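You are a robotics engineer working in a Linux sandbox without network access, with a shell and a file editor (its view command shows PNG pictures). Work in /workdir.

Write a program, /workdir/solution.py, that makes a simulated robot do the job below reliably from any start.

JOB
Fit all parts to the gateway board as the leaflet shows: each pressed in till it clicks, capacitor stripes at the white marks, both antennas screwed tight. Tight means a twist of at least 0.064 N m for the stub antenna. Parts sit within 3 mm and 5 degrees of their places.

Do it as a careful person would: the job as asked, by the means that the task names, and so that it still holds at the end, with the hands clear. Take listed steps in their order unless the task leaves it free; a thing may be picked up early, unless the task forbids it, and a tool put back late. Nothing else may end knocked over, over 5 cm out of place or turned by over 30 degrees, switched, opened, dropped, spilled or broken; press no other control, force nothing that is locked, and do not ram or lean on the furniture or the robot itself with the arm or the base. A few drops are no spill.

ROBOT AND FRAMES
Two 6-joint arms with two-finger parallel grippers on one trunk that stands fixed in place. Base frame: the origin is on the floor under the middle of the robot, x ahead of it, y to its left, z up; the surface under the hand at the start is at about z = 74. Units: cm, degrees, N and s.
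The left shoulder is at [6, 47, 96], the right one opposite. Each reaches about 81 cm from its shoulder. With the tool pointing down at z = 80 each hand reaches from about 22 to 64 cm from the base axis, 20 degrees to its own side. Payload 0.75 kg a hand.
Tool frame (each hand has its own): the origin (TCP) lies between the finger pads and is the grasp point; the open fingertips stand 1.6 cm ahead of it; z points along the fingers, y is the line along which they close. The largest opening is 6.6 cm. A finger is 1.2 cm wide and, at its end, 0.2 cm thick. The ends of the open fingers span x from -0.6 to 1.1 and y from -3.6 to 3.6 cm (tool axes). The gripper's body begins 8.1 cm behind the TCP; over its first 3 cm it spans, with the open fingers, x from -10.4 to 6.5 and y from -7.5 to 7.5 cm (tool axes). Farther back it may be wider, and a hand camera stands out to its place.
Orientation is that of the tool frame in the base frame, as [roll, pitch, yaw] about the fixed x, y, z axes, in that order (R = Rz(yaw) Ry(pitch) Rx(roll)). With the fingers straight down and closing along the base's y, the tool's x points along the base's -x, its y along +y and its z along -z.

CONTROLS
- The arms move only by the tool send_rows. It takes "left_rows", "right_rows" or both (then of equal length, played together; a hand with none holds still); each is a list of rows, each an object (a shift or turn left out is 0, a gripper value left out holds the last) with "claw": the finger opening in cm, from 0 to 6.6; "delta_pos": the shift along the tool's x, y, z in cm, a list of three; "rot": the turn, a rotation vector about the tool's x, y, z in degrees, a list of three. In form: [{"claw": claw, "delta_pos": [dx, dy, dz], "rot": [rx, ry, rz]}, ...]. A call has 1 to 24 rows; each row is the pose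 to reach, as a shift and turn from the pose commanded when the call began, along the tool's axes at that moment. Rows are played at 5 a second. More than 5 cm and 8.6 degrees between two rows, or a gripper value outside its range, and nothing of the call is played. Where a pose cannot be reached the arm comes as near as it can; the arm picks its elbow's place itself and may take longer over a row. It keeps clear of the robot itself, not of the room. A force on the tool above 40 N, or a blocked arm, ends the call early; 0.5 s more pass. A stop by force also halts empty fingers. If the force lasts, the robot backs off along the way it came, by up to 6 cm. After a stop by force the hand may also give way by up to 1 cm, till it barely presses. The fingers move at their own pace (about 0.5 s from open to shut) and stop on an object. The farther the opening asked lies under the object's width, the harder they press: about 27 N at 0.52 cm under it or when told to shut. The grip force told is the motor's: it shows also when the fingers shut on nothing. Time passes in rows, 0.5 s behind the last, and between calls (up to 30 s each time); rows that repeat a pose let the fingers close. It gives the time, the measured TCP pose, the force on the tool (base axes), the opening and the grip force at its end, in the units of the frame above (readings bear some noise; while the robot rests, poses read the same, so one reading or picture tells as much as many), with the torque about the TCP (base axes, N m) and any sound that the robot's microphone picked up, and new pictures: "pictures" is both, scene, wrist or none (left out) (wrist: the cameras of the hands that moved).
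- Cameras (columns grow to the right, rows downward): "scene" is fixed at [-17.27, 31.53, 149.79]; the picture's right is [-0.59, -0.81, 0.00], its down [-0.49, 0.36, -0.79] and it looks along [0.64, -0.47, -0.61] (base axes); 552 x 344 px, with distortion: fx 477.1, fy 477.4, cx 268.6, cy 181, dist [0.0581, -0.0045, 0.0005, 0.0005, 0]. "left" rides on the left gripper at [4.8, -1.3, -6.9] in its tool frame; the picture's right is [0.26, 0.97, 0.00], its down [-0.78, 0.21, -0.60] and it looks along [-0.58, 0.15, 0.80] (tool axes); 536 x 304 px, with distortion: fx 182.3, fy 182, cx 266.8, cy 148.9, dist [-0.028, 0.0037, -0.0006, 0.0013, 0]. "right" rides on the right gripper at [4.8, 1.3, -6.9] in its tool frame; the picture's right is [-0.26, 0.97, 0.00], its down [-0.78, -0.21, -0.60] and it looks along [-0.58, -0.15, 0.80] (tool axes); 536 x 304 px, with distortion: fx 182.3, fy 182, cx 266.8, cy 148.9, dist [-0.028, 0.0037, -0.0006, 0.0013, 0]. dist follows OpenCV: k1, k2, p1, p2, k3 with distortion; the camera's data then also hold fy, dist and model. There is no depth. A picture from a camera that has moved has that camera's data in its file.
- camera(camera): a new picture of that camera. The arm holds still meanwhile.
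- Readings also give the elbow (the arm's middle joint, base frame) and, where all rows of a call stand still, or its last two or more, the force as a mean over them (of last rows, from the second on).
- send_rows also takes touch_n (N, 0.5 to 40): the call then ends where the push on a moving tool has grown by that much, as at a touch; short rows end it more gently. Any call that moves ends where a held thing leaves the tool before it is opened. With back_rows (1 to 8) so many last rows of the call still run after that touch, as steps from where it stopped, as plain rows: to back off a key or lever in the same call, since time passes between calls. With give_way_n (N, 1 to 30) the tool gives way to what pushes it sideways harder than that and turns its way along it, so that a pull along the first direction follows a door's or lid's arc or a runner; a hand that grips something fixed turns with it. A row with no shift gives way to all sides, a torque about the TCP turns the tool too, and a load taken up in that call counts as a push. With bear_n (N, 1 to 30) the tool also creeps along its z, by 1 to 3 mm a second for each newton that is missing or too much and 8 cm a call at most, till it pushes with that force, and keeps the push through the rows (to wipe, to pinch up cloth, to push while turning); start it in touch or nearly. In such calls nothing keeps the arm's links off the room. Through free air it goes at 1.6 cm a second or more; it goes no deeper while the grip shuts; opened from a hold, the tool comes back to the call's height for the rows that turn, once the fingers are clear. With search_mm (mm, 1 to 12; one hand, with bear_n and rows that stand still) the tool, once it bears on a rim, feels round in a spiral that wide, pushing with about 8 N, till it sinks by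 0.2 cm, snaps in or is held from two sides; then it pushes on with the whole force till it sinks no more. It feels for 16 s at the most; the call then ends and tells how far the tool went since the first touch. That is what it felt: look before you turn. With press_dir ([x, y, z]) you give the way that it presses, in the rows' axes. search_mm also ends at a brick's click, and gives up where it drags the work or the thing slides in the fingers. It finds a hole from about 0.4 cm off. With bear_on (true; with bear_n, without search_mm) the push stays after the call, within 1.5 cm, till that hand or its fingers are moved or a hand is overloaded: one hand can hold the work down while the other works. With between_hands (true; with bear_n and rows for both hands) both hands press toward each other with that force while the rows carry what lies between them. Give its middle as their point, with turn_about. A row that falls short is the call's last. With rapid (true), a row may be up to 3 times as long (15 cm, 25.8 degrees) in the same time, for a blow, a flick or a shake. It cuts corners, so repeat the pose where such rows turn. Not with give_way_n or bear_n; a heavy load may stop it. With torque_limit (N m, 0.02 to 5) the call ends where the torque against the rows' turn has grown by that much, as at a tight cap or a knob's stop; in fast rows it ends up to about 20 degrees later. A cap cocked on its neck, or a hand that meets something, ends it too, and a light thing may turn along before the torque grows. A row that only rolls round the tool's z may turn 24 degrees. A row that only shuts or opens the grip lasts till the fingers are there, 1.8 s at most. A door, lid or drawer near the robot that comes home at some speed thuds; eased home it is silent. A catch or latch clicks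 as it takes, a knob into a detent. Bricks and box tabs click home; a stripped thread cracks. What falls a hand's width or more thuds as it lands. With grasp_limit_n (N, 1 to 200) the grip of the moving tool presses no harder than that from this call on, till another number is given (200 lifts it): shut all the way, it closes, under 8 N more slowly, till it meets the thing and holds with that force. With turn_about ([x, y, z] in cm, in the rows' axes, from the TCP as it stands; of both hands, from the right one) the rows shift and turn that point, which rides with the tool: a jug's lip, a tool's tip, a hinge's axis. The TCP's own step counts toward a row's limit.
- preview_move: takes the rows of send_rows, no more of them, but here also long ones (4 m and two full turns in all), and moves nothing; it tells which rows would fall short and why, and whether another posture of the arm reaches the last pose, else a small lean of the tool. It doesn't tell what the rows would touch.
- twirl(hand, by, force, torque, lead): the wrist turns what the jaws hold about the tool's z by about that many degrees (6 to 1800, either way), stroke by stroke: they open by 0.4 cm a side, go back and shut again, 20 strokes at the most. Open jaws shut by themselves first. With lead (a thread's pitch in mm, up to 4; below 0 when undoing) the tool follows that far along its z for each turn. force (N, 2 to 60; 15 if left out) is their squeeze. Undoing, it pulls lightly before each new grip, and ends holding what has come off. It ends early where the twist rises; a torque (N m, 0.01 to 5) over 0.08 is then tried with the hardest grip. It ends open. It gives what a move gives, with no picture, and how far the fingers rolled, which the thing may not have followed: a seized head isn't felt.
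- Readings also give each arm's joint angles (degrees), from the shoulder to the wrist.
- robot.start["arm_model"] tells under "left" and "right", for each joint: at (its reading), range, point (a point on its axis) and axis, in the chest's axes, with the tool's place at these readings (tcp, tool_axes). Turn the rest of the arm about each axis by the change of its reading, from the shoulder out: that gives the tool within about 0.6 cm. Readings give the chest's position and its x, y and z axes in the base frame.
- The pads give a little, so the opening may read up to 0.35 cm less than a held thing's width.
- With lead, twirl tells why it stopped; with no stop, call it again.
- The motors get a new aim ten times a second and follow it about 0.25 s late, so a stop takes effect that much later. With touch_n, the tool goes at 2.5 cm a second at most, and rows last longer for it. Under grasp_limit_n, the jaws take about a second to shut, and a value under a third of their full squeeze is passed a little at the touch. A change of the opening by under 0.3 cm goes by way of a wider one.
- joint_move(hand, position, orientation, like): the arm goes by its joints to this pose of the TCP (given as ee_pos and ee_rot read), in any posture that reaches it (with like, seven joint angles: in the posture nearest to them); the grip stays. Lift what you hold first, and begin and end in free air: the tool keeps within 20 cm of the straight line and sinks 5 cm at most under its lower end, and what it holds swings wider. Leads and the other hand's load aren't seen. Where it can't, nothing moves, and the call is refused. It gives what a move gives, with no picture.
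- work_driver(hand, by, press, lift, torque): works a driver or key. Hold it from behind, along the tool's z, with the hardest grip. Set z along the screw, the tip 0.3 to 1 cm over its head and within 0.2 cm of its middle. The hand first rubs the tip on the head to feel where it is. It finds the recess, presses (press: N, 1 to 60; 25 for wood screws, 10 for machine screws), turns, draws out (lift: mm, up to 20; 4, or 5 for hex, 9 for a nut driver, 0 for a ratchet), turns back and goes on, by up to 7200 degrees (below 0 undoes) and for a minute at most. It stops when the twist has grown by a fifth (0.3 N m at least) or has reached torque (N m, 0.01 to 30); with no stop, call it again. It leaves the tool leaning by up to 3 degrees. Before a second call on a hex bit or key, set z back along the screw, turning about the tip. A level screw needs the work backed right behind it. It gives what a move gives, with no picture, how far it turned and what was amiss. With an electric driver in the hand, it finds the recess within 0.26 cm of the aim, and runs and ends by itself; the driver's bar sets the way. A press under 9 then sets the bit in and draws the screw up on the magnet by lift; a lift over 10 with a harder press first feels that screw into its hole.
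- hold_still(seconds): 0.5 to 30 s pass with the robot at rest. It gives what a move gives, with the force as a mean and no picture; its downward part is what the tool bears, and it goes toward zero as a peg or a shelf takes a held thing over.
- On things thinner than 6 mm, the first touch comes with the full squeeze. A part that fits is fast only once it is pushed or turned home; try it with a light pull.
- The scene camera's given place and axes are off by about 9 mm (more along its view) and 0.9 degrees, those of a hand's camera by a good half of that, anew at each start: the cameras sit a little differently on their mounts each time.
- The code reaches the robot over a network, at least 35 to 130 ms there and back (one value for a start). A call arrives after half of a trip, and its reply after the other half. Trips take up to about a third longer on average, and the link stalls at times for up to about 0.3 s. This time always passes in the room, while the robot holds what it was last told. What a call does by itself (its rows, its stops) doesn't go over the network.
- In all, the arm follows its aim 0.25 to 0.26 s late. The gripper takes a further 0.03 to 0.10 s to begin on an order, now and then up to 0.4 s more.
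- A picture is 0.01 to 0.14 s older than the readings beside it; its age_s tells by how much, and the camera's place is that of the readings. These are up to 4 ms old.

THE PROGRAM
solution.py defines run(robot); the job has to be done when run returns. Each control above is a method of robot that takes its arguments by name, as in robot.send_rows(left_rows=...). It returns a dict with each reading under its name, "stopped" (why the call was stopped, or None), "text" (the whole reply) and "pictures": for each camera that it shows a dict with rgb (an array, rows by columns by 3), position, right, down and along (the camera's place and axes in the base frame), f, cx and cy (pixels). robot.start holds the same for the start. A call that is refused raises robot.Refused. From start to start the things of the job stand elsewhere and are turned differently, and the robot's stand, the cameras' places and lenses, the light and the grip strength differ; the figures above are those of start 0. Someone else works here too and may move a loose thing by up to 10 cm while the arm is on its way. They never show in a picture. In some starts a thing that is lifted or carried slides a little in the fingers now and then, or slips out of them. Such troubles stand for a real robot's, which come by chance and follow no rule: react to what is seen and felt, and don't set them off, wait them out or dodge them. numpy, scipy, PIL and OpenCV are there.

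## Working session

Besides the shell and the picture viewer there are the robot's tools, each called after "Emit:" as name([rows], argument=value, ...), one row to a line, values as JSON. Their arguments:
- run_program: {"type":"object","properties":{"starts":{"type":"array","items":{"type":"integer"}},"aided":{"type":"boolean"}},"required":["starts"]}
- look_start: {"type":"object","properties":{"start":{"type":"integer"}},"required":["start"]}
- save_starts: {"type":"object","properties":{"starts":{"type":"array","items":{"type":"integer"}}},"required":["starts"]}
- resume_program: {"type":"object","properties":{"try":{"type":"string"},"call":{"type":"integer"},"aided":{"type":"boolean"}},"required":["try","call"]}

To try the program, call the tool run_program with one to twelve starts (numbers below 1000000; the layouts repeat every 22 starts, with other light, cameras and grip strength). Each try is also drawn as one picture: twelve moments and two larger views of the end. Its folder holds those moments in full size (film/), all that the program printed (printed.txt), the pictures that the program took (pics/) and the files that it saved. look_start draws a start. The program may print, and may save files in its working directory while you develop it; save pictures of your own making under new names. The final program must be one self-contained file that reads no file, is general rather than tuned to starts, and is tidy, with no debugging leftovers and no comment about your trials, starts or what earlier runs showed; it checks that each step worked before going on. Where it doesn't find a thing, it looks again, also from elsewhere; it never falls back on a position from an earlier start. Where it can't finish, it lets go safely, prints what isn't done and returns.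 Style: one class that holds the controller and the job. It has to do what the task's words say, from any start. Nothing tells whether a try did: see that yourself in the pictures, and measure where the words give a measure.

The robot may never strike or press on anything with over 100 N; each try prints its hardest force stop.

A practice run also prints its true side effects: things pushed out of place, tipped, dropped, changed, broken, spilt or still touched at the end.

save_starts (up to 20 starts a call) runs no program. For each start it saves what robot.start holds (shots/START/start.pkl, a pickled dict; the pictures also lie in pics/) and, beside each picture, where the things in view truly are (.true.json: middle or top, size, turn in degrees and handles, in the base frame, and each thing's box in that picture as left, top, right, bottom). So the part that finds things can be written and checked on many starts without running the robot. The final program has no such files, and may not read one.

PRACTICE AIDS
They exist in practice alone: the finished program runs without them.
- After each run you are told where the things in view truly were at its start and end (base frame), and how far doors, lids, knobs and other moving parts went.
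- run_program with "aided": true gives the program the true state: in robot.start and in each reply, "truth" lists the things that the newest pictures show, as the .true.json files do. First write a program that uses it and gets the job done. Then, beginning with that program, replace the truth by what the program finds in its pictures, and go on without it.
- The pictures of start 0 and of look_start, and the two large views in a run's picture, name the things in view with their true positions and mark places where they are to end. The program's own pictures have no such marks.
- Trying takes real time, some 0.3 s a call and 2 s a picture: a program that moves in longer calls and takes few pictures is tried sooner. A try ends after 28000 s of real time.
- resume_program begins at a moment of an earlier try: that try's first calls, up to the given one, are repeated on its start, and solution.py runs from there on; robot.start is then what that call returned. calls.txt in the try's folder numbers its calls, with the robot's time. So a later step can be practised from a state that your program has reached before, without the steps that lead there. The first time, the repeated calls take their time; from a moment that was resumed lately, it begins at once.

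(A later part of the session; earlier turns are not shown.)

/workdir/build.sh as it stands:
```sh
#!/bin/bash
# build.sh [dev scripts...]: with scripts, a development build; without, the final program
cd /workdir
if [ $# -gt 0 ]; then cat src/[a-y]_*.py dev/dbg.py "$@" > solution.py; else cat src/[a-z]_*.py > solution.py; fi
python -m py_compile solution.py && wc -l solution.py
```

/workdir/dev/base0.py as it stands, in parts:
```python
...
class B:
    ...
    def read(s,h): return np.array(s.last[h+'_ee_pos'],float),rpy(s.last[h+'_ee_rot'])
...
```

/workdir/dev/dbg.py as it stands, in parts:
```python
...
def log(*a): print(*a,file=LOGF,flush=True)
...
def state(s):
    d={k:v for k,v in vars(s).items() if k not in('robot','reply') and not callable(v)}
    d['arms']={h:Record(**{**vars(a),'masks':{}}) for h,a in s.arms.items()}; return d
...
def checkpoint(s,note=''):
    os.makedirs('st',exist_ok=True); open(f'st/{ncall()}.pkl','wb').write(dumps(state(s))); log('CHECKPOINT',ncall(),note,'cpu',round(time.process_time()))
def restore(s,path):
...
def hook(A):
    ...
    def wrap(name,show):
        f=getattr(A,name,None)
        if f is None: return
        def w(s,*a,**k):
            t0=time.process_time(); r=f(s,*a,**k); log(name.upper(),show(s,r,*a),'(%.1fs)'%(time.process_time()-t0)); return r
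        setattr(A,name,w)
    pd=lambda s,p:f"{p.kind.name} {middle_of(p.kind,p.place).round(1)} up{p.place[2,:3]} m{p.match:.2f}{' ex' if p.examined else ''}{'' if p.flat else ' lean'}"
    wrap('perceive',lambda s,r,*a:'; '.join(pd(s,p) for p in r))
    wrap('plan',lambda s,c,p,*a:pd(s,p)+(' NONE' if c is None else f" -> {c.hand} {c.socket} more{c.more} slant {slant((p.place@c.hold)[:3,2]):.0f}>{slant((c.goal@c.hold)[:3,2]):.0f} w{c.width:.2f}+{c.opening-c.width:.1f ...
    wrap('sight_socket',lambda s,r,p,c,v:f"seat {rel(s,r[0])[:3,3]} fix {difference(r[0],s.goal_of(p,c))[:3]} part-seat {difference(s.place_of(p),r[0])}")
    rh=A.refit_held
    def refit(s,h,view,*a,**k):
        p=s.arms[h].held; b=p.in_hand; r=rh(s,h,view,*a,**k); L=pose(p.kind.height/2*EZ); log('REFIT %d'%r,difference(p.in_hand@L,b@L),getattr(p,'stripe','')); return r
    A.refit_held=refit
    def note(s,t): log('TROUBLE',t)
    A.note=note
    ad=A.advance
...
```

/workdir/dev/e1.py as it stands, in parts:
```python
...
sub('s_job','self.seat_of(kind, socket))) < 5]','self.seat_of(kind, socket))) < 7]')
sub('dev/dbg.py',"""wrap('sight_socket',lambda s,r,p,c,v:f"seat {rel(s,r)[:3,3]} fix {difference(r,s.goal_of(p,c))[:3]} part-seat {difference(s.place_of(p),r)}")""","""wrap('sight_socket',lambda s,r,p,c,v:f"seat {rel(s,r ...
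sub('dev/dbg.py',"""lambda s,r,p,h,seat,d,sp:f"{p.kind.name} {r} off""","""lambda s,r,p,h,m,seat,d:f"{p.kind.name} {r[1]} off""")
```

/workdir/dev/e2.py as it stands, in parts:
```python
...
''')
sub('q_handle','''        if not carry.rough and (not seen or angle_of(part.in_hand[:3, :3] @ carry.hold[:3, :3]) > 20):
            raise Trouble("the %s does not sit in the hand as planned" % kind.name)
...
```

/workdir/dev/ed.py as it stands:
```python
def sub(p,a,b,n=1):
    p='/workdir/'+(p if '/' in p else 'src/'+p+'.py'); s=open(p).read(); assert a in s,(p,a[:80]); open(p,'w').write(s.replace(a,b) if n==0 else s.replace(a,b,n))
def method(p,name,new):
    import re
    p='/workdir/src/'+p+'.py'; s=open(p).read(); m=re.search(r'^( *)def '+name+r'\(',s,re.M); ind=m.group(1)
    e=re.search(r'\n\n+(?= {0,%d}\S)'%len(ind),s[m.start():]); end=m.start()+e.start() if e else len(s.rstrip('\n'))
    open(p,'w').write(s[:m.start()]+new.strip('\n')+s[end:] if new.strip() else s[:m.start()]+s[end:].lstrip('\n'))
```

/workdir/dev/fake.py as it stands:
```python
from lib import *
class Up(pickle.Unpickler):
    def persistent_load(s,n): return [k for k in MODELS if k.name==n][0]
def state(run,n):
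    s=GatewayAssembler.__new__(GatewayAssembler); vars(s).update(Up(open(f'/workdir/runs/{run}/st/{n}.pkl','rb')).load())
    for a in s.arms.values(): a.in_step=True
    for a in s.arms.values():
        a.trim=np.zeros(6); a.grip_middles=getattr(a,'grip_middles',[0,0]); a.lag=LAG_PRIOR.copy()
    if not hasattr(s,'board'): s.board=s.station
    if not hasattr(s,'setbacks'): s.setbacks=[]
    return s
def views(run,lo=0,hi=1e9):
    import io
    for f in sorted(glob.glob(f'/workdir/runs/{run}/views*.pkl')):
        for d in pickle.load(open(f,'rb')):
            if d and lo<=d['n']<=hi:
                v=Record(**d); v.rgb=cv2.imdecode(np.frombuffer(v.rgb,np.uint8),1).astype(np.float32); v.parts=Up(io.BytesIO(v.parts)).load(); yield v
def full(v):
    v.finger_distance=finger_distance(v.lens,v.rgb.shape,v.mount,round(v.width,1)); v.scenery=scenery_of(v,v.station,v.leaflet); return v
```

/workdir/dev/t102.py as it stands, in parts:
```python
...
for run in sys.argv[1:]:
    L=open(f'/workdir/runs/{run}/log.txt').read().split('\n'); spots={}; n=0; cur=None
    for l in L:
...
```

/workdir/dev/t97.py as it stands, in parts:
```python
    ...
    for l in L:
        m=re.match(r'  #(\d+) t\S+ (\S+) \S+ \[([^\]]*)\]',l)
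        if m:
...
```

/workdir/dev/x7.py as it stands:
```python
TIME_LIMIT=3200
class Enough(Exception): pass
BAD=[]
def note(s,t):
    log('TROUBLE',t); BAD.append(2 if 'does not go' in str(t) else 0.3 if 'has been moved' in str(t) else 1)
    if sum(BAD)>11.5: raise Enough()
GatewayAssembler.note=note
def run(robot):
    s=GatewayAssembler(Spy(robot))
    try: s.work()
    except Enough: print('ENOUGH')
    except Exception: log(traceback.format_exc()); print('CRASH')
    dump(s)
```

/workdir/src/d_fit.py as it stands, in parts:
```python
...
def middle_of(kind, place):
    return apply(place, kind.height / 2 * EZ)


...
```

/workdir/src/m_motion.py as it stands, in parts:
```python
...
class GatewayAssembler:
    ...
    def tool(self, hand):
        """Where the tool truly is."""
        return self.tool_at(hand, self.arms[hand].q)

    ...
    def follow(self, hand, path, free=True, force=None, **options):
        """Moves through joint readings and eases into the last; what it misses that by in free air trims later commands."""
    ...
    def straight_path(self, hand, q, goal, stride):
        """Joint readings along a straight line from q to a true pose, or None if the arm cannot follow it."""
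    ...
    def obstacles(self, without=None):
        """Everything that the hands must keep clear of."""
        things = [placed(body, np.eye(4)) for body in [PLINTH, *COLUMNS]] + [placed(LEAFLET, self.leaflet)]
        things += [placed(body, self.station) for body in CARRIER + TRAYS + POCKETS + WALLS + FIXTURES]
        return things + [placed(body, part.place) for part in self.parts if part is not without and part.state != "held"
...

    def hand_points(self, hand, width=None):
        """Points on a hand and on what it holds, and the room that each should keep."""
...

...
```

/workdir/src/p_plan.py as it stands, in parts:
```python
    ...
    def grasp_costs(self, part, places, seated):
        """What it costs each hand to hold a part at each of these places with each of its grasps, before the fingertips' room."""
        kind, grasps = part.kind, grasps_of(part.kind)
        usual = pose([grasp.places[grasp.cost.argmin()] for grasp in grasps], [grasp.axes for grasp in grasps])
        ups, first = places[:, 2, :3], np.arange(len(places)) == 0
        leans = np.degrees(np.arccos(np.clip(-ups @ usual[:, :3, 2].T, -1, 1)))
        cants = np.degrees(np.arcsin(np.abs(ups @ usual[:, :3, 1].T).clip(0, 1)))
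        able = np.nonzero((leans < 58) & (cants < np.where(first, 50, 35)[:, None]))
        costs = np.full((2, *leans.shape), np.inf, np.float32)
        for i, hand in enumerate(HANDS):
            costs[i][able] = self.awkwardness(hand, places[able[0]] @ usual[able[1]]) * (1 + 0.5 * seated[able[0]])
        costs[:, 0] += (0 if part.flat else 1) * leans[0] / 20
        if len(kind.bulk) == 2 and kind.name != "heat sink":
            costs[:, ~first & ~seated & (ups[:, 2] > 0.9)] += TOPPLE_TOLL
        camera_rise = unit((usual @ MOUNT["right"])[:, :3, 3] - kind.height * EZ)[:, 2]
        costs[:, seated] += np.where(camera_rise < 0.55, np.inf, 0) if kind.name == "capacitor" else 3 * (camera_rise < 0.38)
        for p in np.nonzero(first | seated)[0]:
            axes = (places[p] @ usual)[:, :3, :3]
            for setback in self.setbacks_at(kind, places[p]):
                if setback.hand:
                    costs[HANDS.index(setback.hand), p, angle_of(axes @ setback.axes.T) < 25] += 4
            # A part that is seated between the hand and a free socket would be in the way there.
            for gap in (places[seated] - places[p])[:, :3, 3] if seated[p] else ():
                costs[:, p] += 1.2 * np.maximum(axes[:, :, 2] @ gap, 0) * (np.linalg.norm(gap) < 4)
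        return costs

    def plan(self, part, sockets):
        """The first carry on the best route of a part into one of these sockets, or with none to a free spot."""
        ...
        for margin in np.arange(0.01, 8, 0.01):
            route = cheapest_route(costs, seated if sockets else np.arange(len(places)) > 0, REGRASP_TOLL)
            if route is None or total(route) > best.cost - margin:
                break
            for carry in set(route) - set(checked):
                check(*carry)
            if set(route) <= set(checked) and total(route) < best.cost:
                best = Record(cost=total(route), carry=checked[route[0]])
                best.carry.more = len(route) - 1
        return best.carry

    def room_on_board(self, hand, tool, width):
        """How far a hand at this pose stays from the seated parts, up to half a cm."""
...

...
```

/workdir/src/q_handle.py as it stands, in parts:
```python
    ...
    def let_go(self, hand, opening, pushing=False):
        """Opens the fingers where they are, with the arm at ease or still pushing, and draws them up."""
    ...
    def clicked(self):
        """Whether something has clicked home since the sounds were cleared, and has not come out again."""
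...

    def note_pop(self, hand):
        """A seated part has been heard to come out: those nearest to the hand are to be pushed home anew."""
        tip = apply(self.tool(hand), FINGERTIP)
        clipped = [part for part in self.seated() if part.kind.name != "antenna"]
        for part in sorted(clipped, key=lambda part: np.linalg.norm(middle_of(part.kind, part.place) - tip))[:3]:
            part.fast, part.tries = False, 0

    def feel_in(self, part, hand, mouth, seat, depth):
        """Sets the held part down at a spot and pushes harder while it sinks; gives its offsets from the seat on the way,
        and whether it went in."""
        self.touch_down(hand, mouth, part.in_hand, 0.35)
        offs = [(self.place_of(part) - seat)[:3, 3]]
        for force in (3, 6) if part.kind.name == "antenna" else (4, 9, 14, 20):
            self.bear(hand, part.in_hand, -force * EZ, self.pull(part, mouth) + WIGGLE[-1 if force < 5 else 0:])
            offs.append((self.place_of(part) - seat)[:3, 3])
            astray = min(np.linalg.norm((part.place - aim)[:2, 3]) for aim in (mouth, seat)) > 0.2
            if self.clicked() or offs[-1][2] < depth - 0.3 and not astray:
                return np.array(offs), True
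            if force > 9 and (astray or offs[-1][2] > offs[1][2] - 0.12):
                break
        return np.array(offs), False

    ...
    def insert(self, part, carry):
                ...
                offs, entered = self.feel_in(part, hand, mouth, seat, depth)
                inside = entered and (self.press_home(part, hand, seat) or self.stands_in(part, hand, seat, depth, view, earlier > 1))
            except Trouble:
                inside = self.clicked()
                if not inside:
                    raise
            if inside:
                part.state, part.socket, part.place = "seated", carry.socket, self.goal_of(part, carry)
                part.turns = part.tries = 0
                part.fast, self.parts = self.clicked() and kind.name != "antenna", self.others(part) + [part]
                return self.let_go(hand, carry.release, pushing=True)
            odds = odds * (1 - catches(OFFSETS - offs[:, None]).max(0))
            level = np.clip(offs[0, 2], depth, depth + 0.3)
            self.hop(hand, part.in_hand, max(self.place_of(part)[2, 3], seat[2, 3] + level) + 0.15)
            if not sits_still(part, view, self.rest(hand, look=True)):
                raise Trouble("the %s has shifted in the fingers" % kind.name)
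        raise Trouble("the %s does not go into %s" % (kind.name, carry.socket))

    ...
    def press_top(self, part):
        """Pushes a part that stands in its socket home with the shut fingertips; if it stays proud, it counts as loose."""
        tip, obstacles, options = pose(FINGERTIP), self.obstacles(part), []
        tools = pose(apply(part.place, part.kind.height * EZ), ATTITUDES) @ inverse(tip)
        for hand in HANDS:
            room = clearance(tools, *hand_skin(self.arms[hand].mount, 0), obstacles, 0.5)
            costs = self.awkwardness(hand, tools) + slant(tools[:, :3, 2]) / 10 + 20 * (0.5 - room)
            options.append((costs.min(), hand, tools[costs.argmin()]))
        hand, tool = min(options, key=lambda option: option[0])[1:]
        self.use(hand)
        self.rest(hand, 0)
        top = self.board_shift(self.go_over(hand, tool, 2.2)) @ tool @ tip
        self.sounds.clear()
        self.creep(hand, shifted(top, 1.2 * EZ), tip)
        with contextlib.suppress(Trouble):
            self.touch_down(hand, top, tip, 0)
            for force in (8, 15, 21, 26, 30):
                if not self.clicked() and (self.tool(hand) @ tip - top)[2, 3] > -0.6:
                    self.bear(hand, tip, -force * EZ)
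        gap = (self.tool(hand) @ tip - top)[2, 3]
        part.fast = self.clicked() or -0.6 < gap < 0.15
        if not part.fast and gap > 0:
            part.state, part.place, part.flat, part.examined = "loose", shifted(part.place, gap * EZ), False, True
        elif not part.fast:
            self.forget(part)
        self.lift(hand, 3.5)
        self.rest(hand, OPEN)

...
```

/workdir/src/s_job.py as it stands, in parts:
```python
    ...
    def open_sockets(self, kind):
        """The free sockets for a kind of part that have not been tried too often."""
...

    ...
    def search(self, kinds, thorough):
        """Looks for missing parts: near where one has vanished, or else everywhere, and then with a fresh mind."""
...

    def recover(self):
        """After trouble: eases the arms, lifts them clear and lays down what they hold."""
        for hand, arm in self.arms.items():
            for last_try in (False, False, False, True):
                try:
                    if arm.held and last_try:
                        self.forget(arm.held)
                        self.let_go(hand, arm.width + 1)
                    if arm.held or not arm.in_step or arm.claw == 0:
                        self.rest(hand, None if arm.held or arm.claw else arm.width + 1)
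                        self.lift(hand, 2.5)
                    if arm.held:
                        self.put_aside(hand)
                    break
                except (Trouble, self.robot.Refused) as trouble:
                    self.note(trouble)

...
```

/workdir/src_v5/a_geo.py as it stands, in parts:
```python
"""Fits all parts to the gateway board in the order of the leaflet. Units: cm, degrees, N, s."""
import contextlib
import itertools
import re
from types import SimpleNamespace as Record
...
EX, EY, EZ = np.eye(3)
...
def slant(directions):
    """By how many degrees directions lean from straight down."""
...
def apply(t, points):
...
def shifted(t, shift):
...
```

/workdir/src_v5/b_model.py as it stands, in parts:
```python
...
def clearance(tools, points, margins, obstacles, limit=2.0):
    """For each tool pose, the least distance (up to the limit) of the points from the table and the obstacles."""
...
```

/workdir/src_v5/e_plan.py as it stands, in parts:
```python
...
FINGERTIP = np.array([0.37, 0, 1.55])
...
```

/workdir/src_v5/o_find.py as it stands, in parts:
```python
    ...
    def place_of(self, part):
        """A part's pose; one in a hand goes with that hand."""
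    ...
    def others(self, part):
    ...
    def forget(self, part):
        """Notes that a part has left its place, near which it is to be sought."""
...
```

```bash
cd /workdir/dev; python - <<'E'
from ed import *
sub('a_geo','import contextlib\n','import contextlib\nimport functools\n')
sub('p_plan','''
                best.carry.more = len(route) - 1''','')
sub('dev/dbg.py','more{c.more} ','')
sub('q_handle','''            part.fast, part.tries = False, 0
''','''            part.fast, part.tries, part.in_doubt = False, 0, part.fast or part.in_doubt
''')
sub('q_handle','''                part.turns = part.tries = 0
                part.fast, self.parts = self.clicked() and kind.name != "antenna", self.others(part) + [part]
                return self.let_go(hand, carry.release, pushing=True)
''','''                part.turns, part.tries, part.in_doubt = 0, 0, False
                part.fast, self.parts = self.clicked() and kind.name != "antenna", self.others(part) + [part]
                return self.let_go(hand, carry.release, pushing=True)
''')
sub('q_handle','''        part.fast = self.clicked() or -0.6 < gap < 0.15
        if not part.fast and gap > 0:
            part.state, part.place, part.flat, part.examined = "loose", shifted(part.place, gap * EZ), False, True
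''','''        part.fast = self.clicked() or part.in_doubt and -0.6 < gap < 0.3
        if not part.fast and gap > -0.6:
            part.state, part.place, part.flat = "loose", shifted(part.place, max(gap, 0) * EZ), False
            part.examined, part.socket = gap > 0.15, None
''')
sub('q_handle','''        """Pushes a part that stands in its socket home with the shut fingertips; if it stays proud, it counts as loose."""''',
'''        """Pushes a part that stands in its socket home with the shut fingertips.

        Without a click it counts as loose, unless it has clicked before and still sits low."""''')
sub('q_handle','offs[-1][2] > offs[1][2] - 0.12','offs[-1][2] > offs[1][2] - 0.09')
sub('s_job','''                        self.forget(arm.held)
                        self.let_go(hand, arm.width + 1)
''','''                        self.give_up(hand)
''')
sub('s_job','''    def recover(self):''','''    def give_up(self, hand):
        """Lowers the held part as far as there is room, and lets go of it."""
        arm, tools = self.arms[hand], shifted(self.tool(hand), np.outer(np.arange(0, 40, 0.5), -EZ))
        room = clearance(tools, *self.hand_points(hand), self.obstacles())
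        path = self.straight_path(hand, arm.q, tools[max(np.argmax(room < 0.3) - 1, 0)], 2)
        with contextlib.suppress(Trouble):
            self.follow(hand, [arm.q] if path is None else path)
        if arm.held:
            self.place_of(arm.held)
            self.forget(arm.held)
        self.let_go(hand, arm.width + 1)

    def recover(self):''')
E
cat > t115.py <<'E'
from fake import *
import sys,re
# replan at the checkpoints of a run
for run in sys.argv[2:]:
    L=open(f'/workdir/runs/{run}/log.txt').read().split('\n')
    for i,l in enumerate(L):
        if l.startswith('CHECKPOINT') and i+1<len(L) and L[i+1].startswith('PLAN ') and re.search(sys.argv[1],l):
            n=int(l.split()[1]); s=state(run,n); c=np.array([float(x) for x in re.search(r'\[([^\]]*)\]',l)[1].split()])
            p=min((p for p in s.parts if p.state=='loose'),key=lambda p:np.linalg.norm(middle_of(p.kind,p.place)-c))
            so=s.open_sockets(p.kind); t0=time.time(); k=s.plan(p,so[:1 if len(p.kind.sockets)>2 else 2])
            old=L[i+1].split('->')[-1] if '->' in L[i+1] else 'NONE'
            print(run[4:],n,p.kind.name[:6],re.sub(' +',' ',re.sub(r' camup[^(]*|more. |slant ','',old)),'\n      =>','NONE' if k is None else re.sub(' +',' ',f"{k.hand} {k.socket} {slant((p.place@k.hold)[:3,2]):.0f}>{slant((k.goal@k.hold)[:3,2]):.0f} +{k.opening-k.width:.1f}/{k.release-k.width:.1f} tip{apply(k.hold,FINGERTIP).round(2)} y{k.hold[:3,1].round(2)} room {s.room_on_board(k.hand,k.goal@k.hold,k.width):.2f}"),'%.1fs'%(time.time()-t0))
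E
python t115.py 'capacitor|antenna' 027_start11 027_start14 027_start15 027_start17 2>&1 | cut -c1-150
```

```text
start11 552 capaci  right None 45>45 w2.15+1.4 tip[-0.17 0.17 2.46] y[-0.71 -0.71 0. ](4.4s) 
      => right None 45>45 +1.4/1.4 tip[-0.17 0.17 2.46] y[-0.71 -0.71 0. ] room 0.50 4.6s
start11 565 capaci  right None 15>21 w2.18+0.5 tip[0.12 0.03 1.98] y[ 0.26 -0.97 0. ](3.3s) 
      => right None 15>21 +0.5/1.4 tip[0.12 0.03 1.98] y[ 0.26 -0.97 0. ] room 0.48 4.3s
start11 581 capaci  right None 45>45 w2.18+1.4 tip[-0. -0.36 2.46] y[ 1. -0. 0.](1.0s) 
      => right None 45>45 +1.4/1.4 tip[-0. -0.36 2.46] y[ 1. -0. 0.] room 0.36 1.4s
start11 601 capaci  right None 45>45 w2.18+1.4 tip[-0. -0.36 2.46] y[ 1. -0. 0.](1.0s) 
      => right None 45>45 +1.4/1.4 tip[-0. -0.36 2.46] y[ 1. -0. 0.] room 0.36 1.5s
start11 620 capaci  right C1 47>45 w2.18+0.9 tip[ 0.12 -0. 1.74] y[-0. -1. 0.](0.6s) 
      => right C2 45>45 +1.4/1.4 tip[ 0.12 -0.03 1.74] y[-0.26 -0.97 0. ] room 0.15 0.7s
start11 642 capaci  right None 0>0 w2.18+1.4 tip[-0. -0.24 2.1 ] y[-1. 0. 0.](0.9s) 
      => right None 0>0 +1.4/1.4 tip[-0. -0.24 2.1 ] y[-1. 0. 0.] room 0.50 0.9s
start11 655 capaci  left C2 48>45 w2.18+1.4 tip[0. 0. 1.74] y[-1. 0. 0.](0.9s) 
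      => left C2 48>45 +1.1/1.4 tip[0. 0. 1.74] y[-1. 0. 0.] room 0.21 0.6s
start11 795 antenn  right ANT1 45>45 w1.09+1.4 tip[0.35 0.09 1.82] y[ 0.26 -0.97 0. ](1.7s) 
      => right ANT2 1>0 +1.4/1.4 tip[0. 0.12 1.7 ] y[-1. 0. 0.] room 0.50 2.1s
start11 984 antenn NONE 
      => right ANT2 45>45 +1.4/1.4 tip[0.25 0.25 1.82] y[ 0.71 -0.71 0. ] room 0.50 3.3s
start11 1001 antenn NONE 
      => left None 1>0 +1.4/1.4 tip[ 0.1 -0.06 1.7 ] y[0.5 0.87 0. ] room 0.50 5.0s
start11 1017 antenn NONE 
      => left None 0>0 +1.4/1.4 tip[-0. -0.12 1.7 ] y[ 1. -0. 0.] room 0.50 5.0s
start11 1040 antenn NONE 
      => left None 0>0 +1.4/1.4 tip[-0. -0.12 1.7 ] y[ 1. -0. 0.] room 0.50 5.0s
start11 1054 antenn NONE 
      => left None 0>0 +1.4/1.4 tip[ 0.1 -0.06 1.7 ] y[0.5 0.87 0. ] room 0.50 5.0s
start11 1069 antenn NONE 
      => left None 1>0 +1.4/1.4 tip[-0. -0.12 1.7 ] y[ 1. -0. 0.] room 0.50 5.0s
start11 1084 antenn NONE 
      => left None 0>0 +1.4/1.4 tip[ 0.1 -0.06 1.7 ] y[0.5 0.87 0. ] room 0.50 5.0s
start11 1097 antenn NONE 
      => left None 0>0 +1.4/1.4 tip[-0. -0.12 1.7 ] y[ 1. -0. 0.] room 0.50 5.0s
start11 1114 antenn NONE 
      => left None 0>0 +1.4/1.4 tip[-0. -0.12 1.7 ] y[ 1. -0. 0.] room 0.50 5.1s
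start11 1142 antenn  left None 12>12 w1.13+1.4 tip[-0.24 0. 2.18] y[-0. -1. 0.](10.1s) 
      => left None 3>3 +1.4/1.4 tip[-0.36 0. 2.3 ] y[0. 1. 0.] room 0.43 5.6s
start11 1156 antenn  left None 42>45 w1.13+1.4 tip[-0.24 0. 2.18] y[-0. -1. 0.](2.6s) 
      => left None 42>45 +1.4/1.4 tip[-0.24 0. 2.18] y[-0. -1. 0.] room 0.50 1.8s
start11 1172 antenn  right ANT2 1>0 w1.13+1.4 tip[-0.06 -0.1 1.7 ] y[ 0.87 -0.5 0. ](1.3s) 
      => right ANT2 1>0 +1.4/1.4 tip[-0.06 -0.1 1.7 ] y[ 0.87 -0.5 0. ] room 0.50 0.9s
start14 563 capaci  right None 5>0 w2.18+1.4 tip[-0. -0.24 2.58] y[-1. 0. 0.](2.8s) 
      => right None 5>0 +1.4/1.4 tip[-0. -0.24 2.58] y[-1. 0. 0.] room 0.50 1.2s
start14 573 capaci  right None 19>15 w2.17+1.4 tip[-0.12 -0.21 3.3 ] y[ 0.87 -0.5 0. ](2.2s) 
      => right None 19>15 +1.4/1.4 tip[-0.12 -0.21 3.3 ] y[ 0.87 -0.5 0. ] room 0.50 2.8s
start14 595 capaci  left C1 48>45 w2.18+1.4 tip[-0.03 -0.12 1.74] y[-0.97 0.26 0. ](0.6s) 
      => left C1 48>45 +1.1/1.4 tip[-0.03 -0.12 1.74] y[-0.97 0.26 0. ] room 0.50 0.7s
start14 619 capaci  right None 45>45 w2.15+1.4 tip[-0.25 0.25 2.46] y[-0.71 -0.71 0. ](1.8s) 
      => right None 45>45 +1.4/1.4 tip[-0.25 0.25 2.46] y[-0.71 -0.71 0. ] room 0.50 1.6s
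start14 638 capaci  right None 45>45 w2.18+1.4 tip[-0. -0.36 2.46] y[ 1. -0. 0.](1.4s) 
      => right None 45>45 +1.4/1.4 tip[0.36 0. 2.46] y[0. 1. 0.] room 0.36 1.3s
start14 656 capaci  right None 45>45 w2.18+1.4 tip[-0. -0.36 2.46] y[ 1. -0. 0.](1.6s) 
      => right None 45>45 +1.4/1.4 tip[ 0.36 -0. 2.58] y[-0. -1. 0.] room 0.38 1.3s
start14 677 capaci  right None 19>21 w2.18+1.4 tip[ 0.06 -0.23 1.98] y[0.97 0.26 0. ](0.9s) 
      => right None 19>21 +1.4/1.4 tip[ 0.06 -0.23 1.98] y[0.97 0.26 0. ] room 0.39 2.3s
start14 691 capaci  left C2 48>45 w2.18+0.9 tip[-0. -0.12 1.74] y[-1. 0. 0.](0.6s) 
      => left C2 48>45 +0.7/1.4 tip[-0. -0.12 1.74] y[-1. 0. 0.] room 0.19 1.6s
start14 773 capaci  left C2 45>45 w2.18+1.4 tip[-0. -0.36 1.74] y[-1. 0. 0.](0.5s) 
      => left C2 45>45 +1.4/1.4 tip[-0. -0.36 1.74] y[-1. 0. 0.] room 0.19 0.7s
start14 866 capaci  left C2 46>45 w2.18+1.4 tip[-0. -0.12 1.74] y[-1. 0. 0.](0.6s) 
      => left C2 46>45 +1.4/1.4 tip[-0. -0.12 1.74] y[-1. 0. 0.] room 0.19 0.7s
start15 509 capaci  right None 46>45 w2.17+1.4 tip[-0.06 0.1 2.46] y[-0.87 -0.5 0. ](6.4s) 
      => right None 32>30 +1.4/1.4 tip[-0.12 0.21 2.34] y[0.87 0.5 0. ] room 0.50 5.5s
start15 525 capaci  right None 45>45 w2.18+1.4 tip[0.36 0. 2.46] y[0. 1. 0.](1.6s) 
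      => right None 45>45 +1.4/1.4 tip[ 0.36 -0. 2.58] y[-0. -1. 0.] room 0.38 4.1s
start15 545 capaci  right None 45>45 w2.18+1.4 tip[0.36 0. 2.46] y[0. 1. 0.](2.1s) 
      => right None 45>45 +1.4/1.4 tip[0.36 0. 2.46] y[0. 1. 0.] room 0.36 3.7s
start15 560 capaci  right C1 45>45 w2.18+1.4 tip[0.35 0.09 1.74] y[ 0.26 -0.97 0. ](0.6s) 
      => right C1 45>45 +1.4/1.4 tip[0.35 0.09 1.74] y[ 0.26 -0.97 0. ] room 0.26 0.6s
start15 593 capaci  right None 18>30 w2.17+1.4 tip[ 0.12 -0.21 2.1 ] y[-0.87 -0.5 0. ](8.4s) 
      => right None 18>30 +1.4/0.5 tip[ 0.12 -0.21 2.1 ] y[0.87 0.5 0. ] room 0.19 9.4s
start15 611 capaci  right C2 46>45 w2.17+1.4 tip[ 0.31 -0.18 3.54] y[-0.5 -0.87 0. ](1.2s) 
      => right C2 46>45 +1.4/1.4 tip[ 0.31 -0.18 3.54] y[-0.5 -0.87 0. ] room 0.17 4.5s
start15 634 capaci  right None 2>15 w2.18+1.4 tip[0.23 0.06 2.1 ] y[-0.26 0.97 0. ](2.2s) 
      => right None 2>15 +1.4/1.4 tip[0.23 0.06 2.1 ] y[-0.26 0.97 0. ] room 0.48 1.7s
start15 654 capaci  right C2 45>45 w2.18+1.4 tip[0.35 0.09 1.74] y[ 0.26 -0.97 0. ](0.6s) 
      => right C2 45>45 +1.4/1.0 tip[0.35 0.09 1.74] y[ 0.26 -0.97 0. ] room 0.15 0.6s
start15 848 antenn  right ANT1 14>15 w1.13+1.4 tip[-0.1 0.06 1.58] y[-0.5 -0.87 0. ](1.7s) 
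      => right ANT2 1>0 +1.4/1.4 tip[-0.1 0.06 1.7 ] y[-0.5 -0.87 0. ] room 0.50 1.0s
start17 492 capaci  right None 19>15 w2.15+1.4 tip[ 0.17 -0.17 2.1 ] y[-0.71 -0.71 0. ](3.2s) 
      => right C2 48>45 +0.5/1.4 tip[ 0.08 -0.08 1.74] y[-0.71 -0.71 0. ] room 0.07 4.5s
start17 507 capaci  right C1 46>45 w2.17+1.4 tip[0.31 0.18 1.74] y[ 0.5 -0.87 0. ](0.7s) 
      => right C1 46>45 +1.4/1.4 tip[0.31 0.18 1.74] y[ 0.5 -0.87 0. ] room 0.14 1.6s
start17 524 capaci  right None 1>15 w2.18+1.4 tip[0.23 0.06 2.1 ] y[-0.26 0.97 0. ](2.0s) 
      => right None 1>15 +1.4/1.4 tip[0.23 0.06 2.1 ] y[-0.26 0.97 0. ] room 0.48 4.4s
start17 543 capaci  right None 4>15 w2.15+1.4 tip[ 0.17 -0.17 2.1 ] y[-0.71 -0.71 0. ](1.4s) 
      => right C2 45>45 +1.4/1.4 tip[ 0.17 -0.17 1.74] y[-0.71 -0.71 0. ] room 0.07 0.6s
start17 556 capaci  right C1 46>45 w2.17+1.4 tip[ 0.21 -0.12 1.74] y[-0.5 -0.87 0. ](0.5s) 
      => right C2 45>45 +1.4/1.4 tip[ 0.25 -0.25 1.74] y[-0.71 -0.71 0. ] room 0.13 0.7s
start17 592 capaci  right C2 45>45 w2.18+1.4 tip[0.23 0.06 1.74] y[ 0.26 -0.97 0. ](0.6s) 
      => right C2 45>45 +1.4/1.0 tip[0.23 0.06 1.74] y[ 0.26 -0.97 0. ] room 0.15 0.7s
start17 794 antenn  right ANT1 15>15 w1.13+1.4 tip[-0.1 0.06 1.58] y[-0.5 -0.87 0. ](1.7s) 
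      => right ANT2 0>0 +1.4/1.4 tip[-0.1 0.06 1.7 ] y[-0.5 -0.87 0. ] room 0.50 1.0s
```

```bash
cd /workdir/dev; python - <<'E'
from ed import *
sub('p_plan','costs[:, p] += 1.2 * np','costs[:, p] += 1.6 * np')
sub('q_handle','''            part.state, part.place, part.flat = "loose", shifted(part.place, max(gap, 0) * EZ), False
            part.examined, part.socket = gap > 0.15, None
''','''            part.state, part.place, part.flat, part.examined = "loose", shifted(part.place, max(gap, 0) * EZ), False, gap > 0.15
''')
E
python t115.py 'can|sink|fuse|plug|relay|card' 027_start14 2>&1 | cut -c1-150; cd ..; ./build.sh dev/x7.py; python -m pyflakes solution.py 2>&1 | head
```

```text
start14 50 long c  left None 1>0 w2.50+1.4 tip[0. 0. 0.48] y[-1. 0. 0.](2.4s) 
      => left None 1>0 +1.4/1.4 tip[0. 0. 0.48] y[-1. 0. 0.] room 0.45 2.3s
start14 65 long c  right SH3 11>10 w4.90+1.4 tip[ 0.12 -0. 0.48] y[-0. -1. 0.](0.2s) 
      => right SH3 11>10 +1.4/1.4 tip[ 0.12 -0. 0.48] y[-0. -1. 0.] room 0.50 0.2s
start14 88 small   right SH2 20>20 w2.70+1.4 tip[-0.24 0. 0.48] y[0. 1. 0.](0.6s) 
      => right SH2 20>20 +1.4/1.4 tip[-0.24 0. 0.48] y[0. 1. 0.] room 0.50 0.6s
start14 111 medium  left None 1>0 w3.70+1.4 tip[0. 0. 0.48] y[-0. -1. 0.](1.6s) 
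      => left None 1>0 +1.4/1.4 tip[0. 0. 0.48] y[-0. -1. 0.] room 0.45 1.8s
start14 127 medium  right SH1 30>30 w3.70+1.4 tip[ 0.24 -0. 0.6 ] y[-0. -1. 0.](0.1s) 
      => right SH1 30>30 +1.4/1.4 tip[ 0.24 -0. 0.6 ] y[-0. -1. 0.] room 0.50 0.1s
start14 151 heat s  right U1 10>10 w2.60+1.4 tip[0. 0.12 1. ] y[ 1. -0. 0.](0.7s) 
      => right U2 0>0 +1.4/1.4 tip[0. 0. 0.88] y[ 1. -0. 0.] room 0.50 0.9s
start14 174 heat s  left None 10>10 w2.46+1.4 tip[-0.12 0. 1. ] y[0. 1. 0.](2.2s) 
      => left None 10>10 +1.4/1.4 tip[ 0.12 -0. 1. ] y[-0. -1. 0.] room 0.50 1.5s
start14 188 heat s  right U2 0>0 w2.60+1.4 tip[0. 0. 0.76] y[-1. 0. 0.](0.2s) 
      => right U2 0>0 +1.4/1.4 tip[0. 0. 0.76] y[-1. 0. 0.] room 0.50 0.3s
start14 215 blue f NONE 
      => NONE 0.4s
start14 231 blue f  left None 3>3 w1.85+1.4 tip[0. 0. 1.27] y[ 1. -0. 0.](1.4s) 
      => left None 3>3 +1.4/1.4 tip[0. 0. 1.27] y[ 1. -0. 0.] room 0.17 2.0s
start14 245 blue f  right F2 47>40 w1.85+1.4 tip[0. 0.24 1.27] y[-1. 0. 0.](0.1s) 
      => right F2 47>40 +1.4/1.4 tip[0. 0.24 1.27] y[-1. 0. 0.] room 0.50 0.1s
start14 296 red fu NONE 
      => NONE 0.6s
start14 310 red fu  right None 7>7 w1.85+1.4 tip[0. 0. 1.27] y[ 1. -0. 0.](1.5s) 
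      => right None 7>7 +1.4/1.4 tip[0. 0. 1.27] y[ 1. -0. 0.] room 0.17 2.7s
start14 323 red fu  right F1 47>40 w1.85+1.4 tip[0. 0.24 1.27] y[-1. 0. 0.](0.1s) 
      => right F1 37>50 +1.4/1.4 tip[0. 0.12 1.27] y[ 1. -0. 0.] room 0.46 1.5s
start14 368 5-way   right J3 0>0 w3.78+1.4 tip[ 0.01 -0. 1.33] y[-0. -1. 0.](0.8s) 
      => right J3 0>0 +1.4/1.4 tip[ 0.01 -0. 1.33] y[-0. -1. 0.] room 0.50 0.8s
start14 394 3-way   right J1 20>20 w1.35+1.4 tip[0.02 0.24 1.93] y[ 1. -0. 0.](0.8s) 
      => right J1 20>20 +1.4/1.4 tip[0.02 0.24 1.93] y[ 1. -0. 0.] room 0.50 0.6s
start14 424 4-way   left None 40>40 w3.02+1.4 tip[-0.34 0. 1.58] y[0. 1. 0.](1.4s) 
      => left None 40>40 +1.4/1.4 tip[-0.34 0. 1.58] y[0. 1. 0.] room 0.50 1.4s
start14 447 4-way   right J2 10>10 w3.02+1.4 tip[ 0.01 -0. 1.46] y[-0. -1. 0.](0.2s) 
      => right J2 10>10 +1.4/1.1 tip[ 0.01 -0. 1.46] y[-0. -1. 0.] room 0.48 0.3s
start14 468 relay  right K1 0>0 w2.40+1.4 tip[0. 0. 1.38] y[ 1. -0. 0.](1.0s) 
      => right K1 0>0 +1.4/1.4 tip[0. 0. 1.38] y[ 1. -0. 0.] room 0.50 0.8s
start14 496 relay  left None 10>10 w2.40+1.4 tip[0. 0.12 1.5 ] y[ 1. -0. 0.](2.4s) 
      => left None 0>0 +1.4/1.4 tip[0. 0. 1.38] y[ 1. -0. 0.] room 0.50 1.4s
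start14 511 relay  right K2 1>0 w2.40+1.4 tip[0. 0. 1.38] y[-1. 0. 0.](0.3s) 
      => right K2 1>0 +1.4/1.4 tip[0. 0. 1.38] y[-1. 0. 0.] room 0.50 0.2s
start14 537 relay  right K3 0>0 w2.40+1.4 tip[0. 0. 1.38] y[ 1. -0. 0.](0.4s) 
      => right K3 0>0 +1.4/1.4 tip[0. 0. 1.38] y[ 1. -0. 0.] room 0.50 0.1s
start14 889 orange  right None 12>0 w3.40+1.4 tip[0.12 0. 2.1 ] y[0. 1. 0.](2.0s) 
      => right None 12>0 +1.4/1.4 tip[0.12 0. 2.1 ] y[0. 1. 0.] room 0.40 2.6s
start14 908 orange  right M1 50>40 w3.40+1.4 tip[0. 0. 1.62] y[-0. -1. 0.](0.1s) 
      => right M1 50>40 +1.4/1.4 tip[0. 0. 1.62] y[-0. -1. 0.] room 0.01 0.4s
start14 927 orange  right M1 41>50 w3.40+1.4 tip[0. 0. 1.74] y[0. 1. 0.](0.2s) 
      => right M1 41>50 +1.4/1.4 tip[0. 0. 1.74] y[0. 1. 0.] room 0.04 0.5s
start14 943 orange  right M1 40>50 w3.40+1.4 tip[0. 0. 1.74] y[0. 1. 0.](0.1s) 
      => right M1 40>50 +1.4/1.4 tip[0. 0. 1.74] y[0. 1. 0.] room 0.04 1.0s
start14 969 purple NONE 
      => NONE 1.3s
start14 987 purple  left None 1>0 w3.40+1.4 tip[ 0.12 -0. 2.1 ] y[-0. -1. 0.](0.7s) 
      => left None 1>0 +1.4/1.4 tip[ 0.12 -0. 2.1 ] y[-0. -1. 0.] room 0.40 0.8s
start14 1001 purple  right M2 50>40 w3.40+1.4 tip[-0.12 0. 2.58] y[-0. -1. 0.](0.1s) 
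      => right M2 50>40 +1.4/0.7 tip[-0.12 0. 2.58] y[-0. -1. 0.] room 0.41 0.1s
2760 solution.py
python3.13: No module named pyflakes
```

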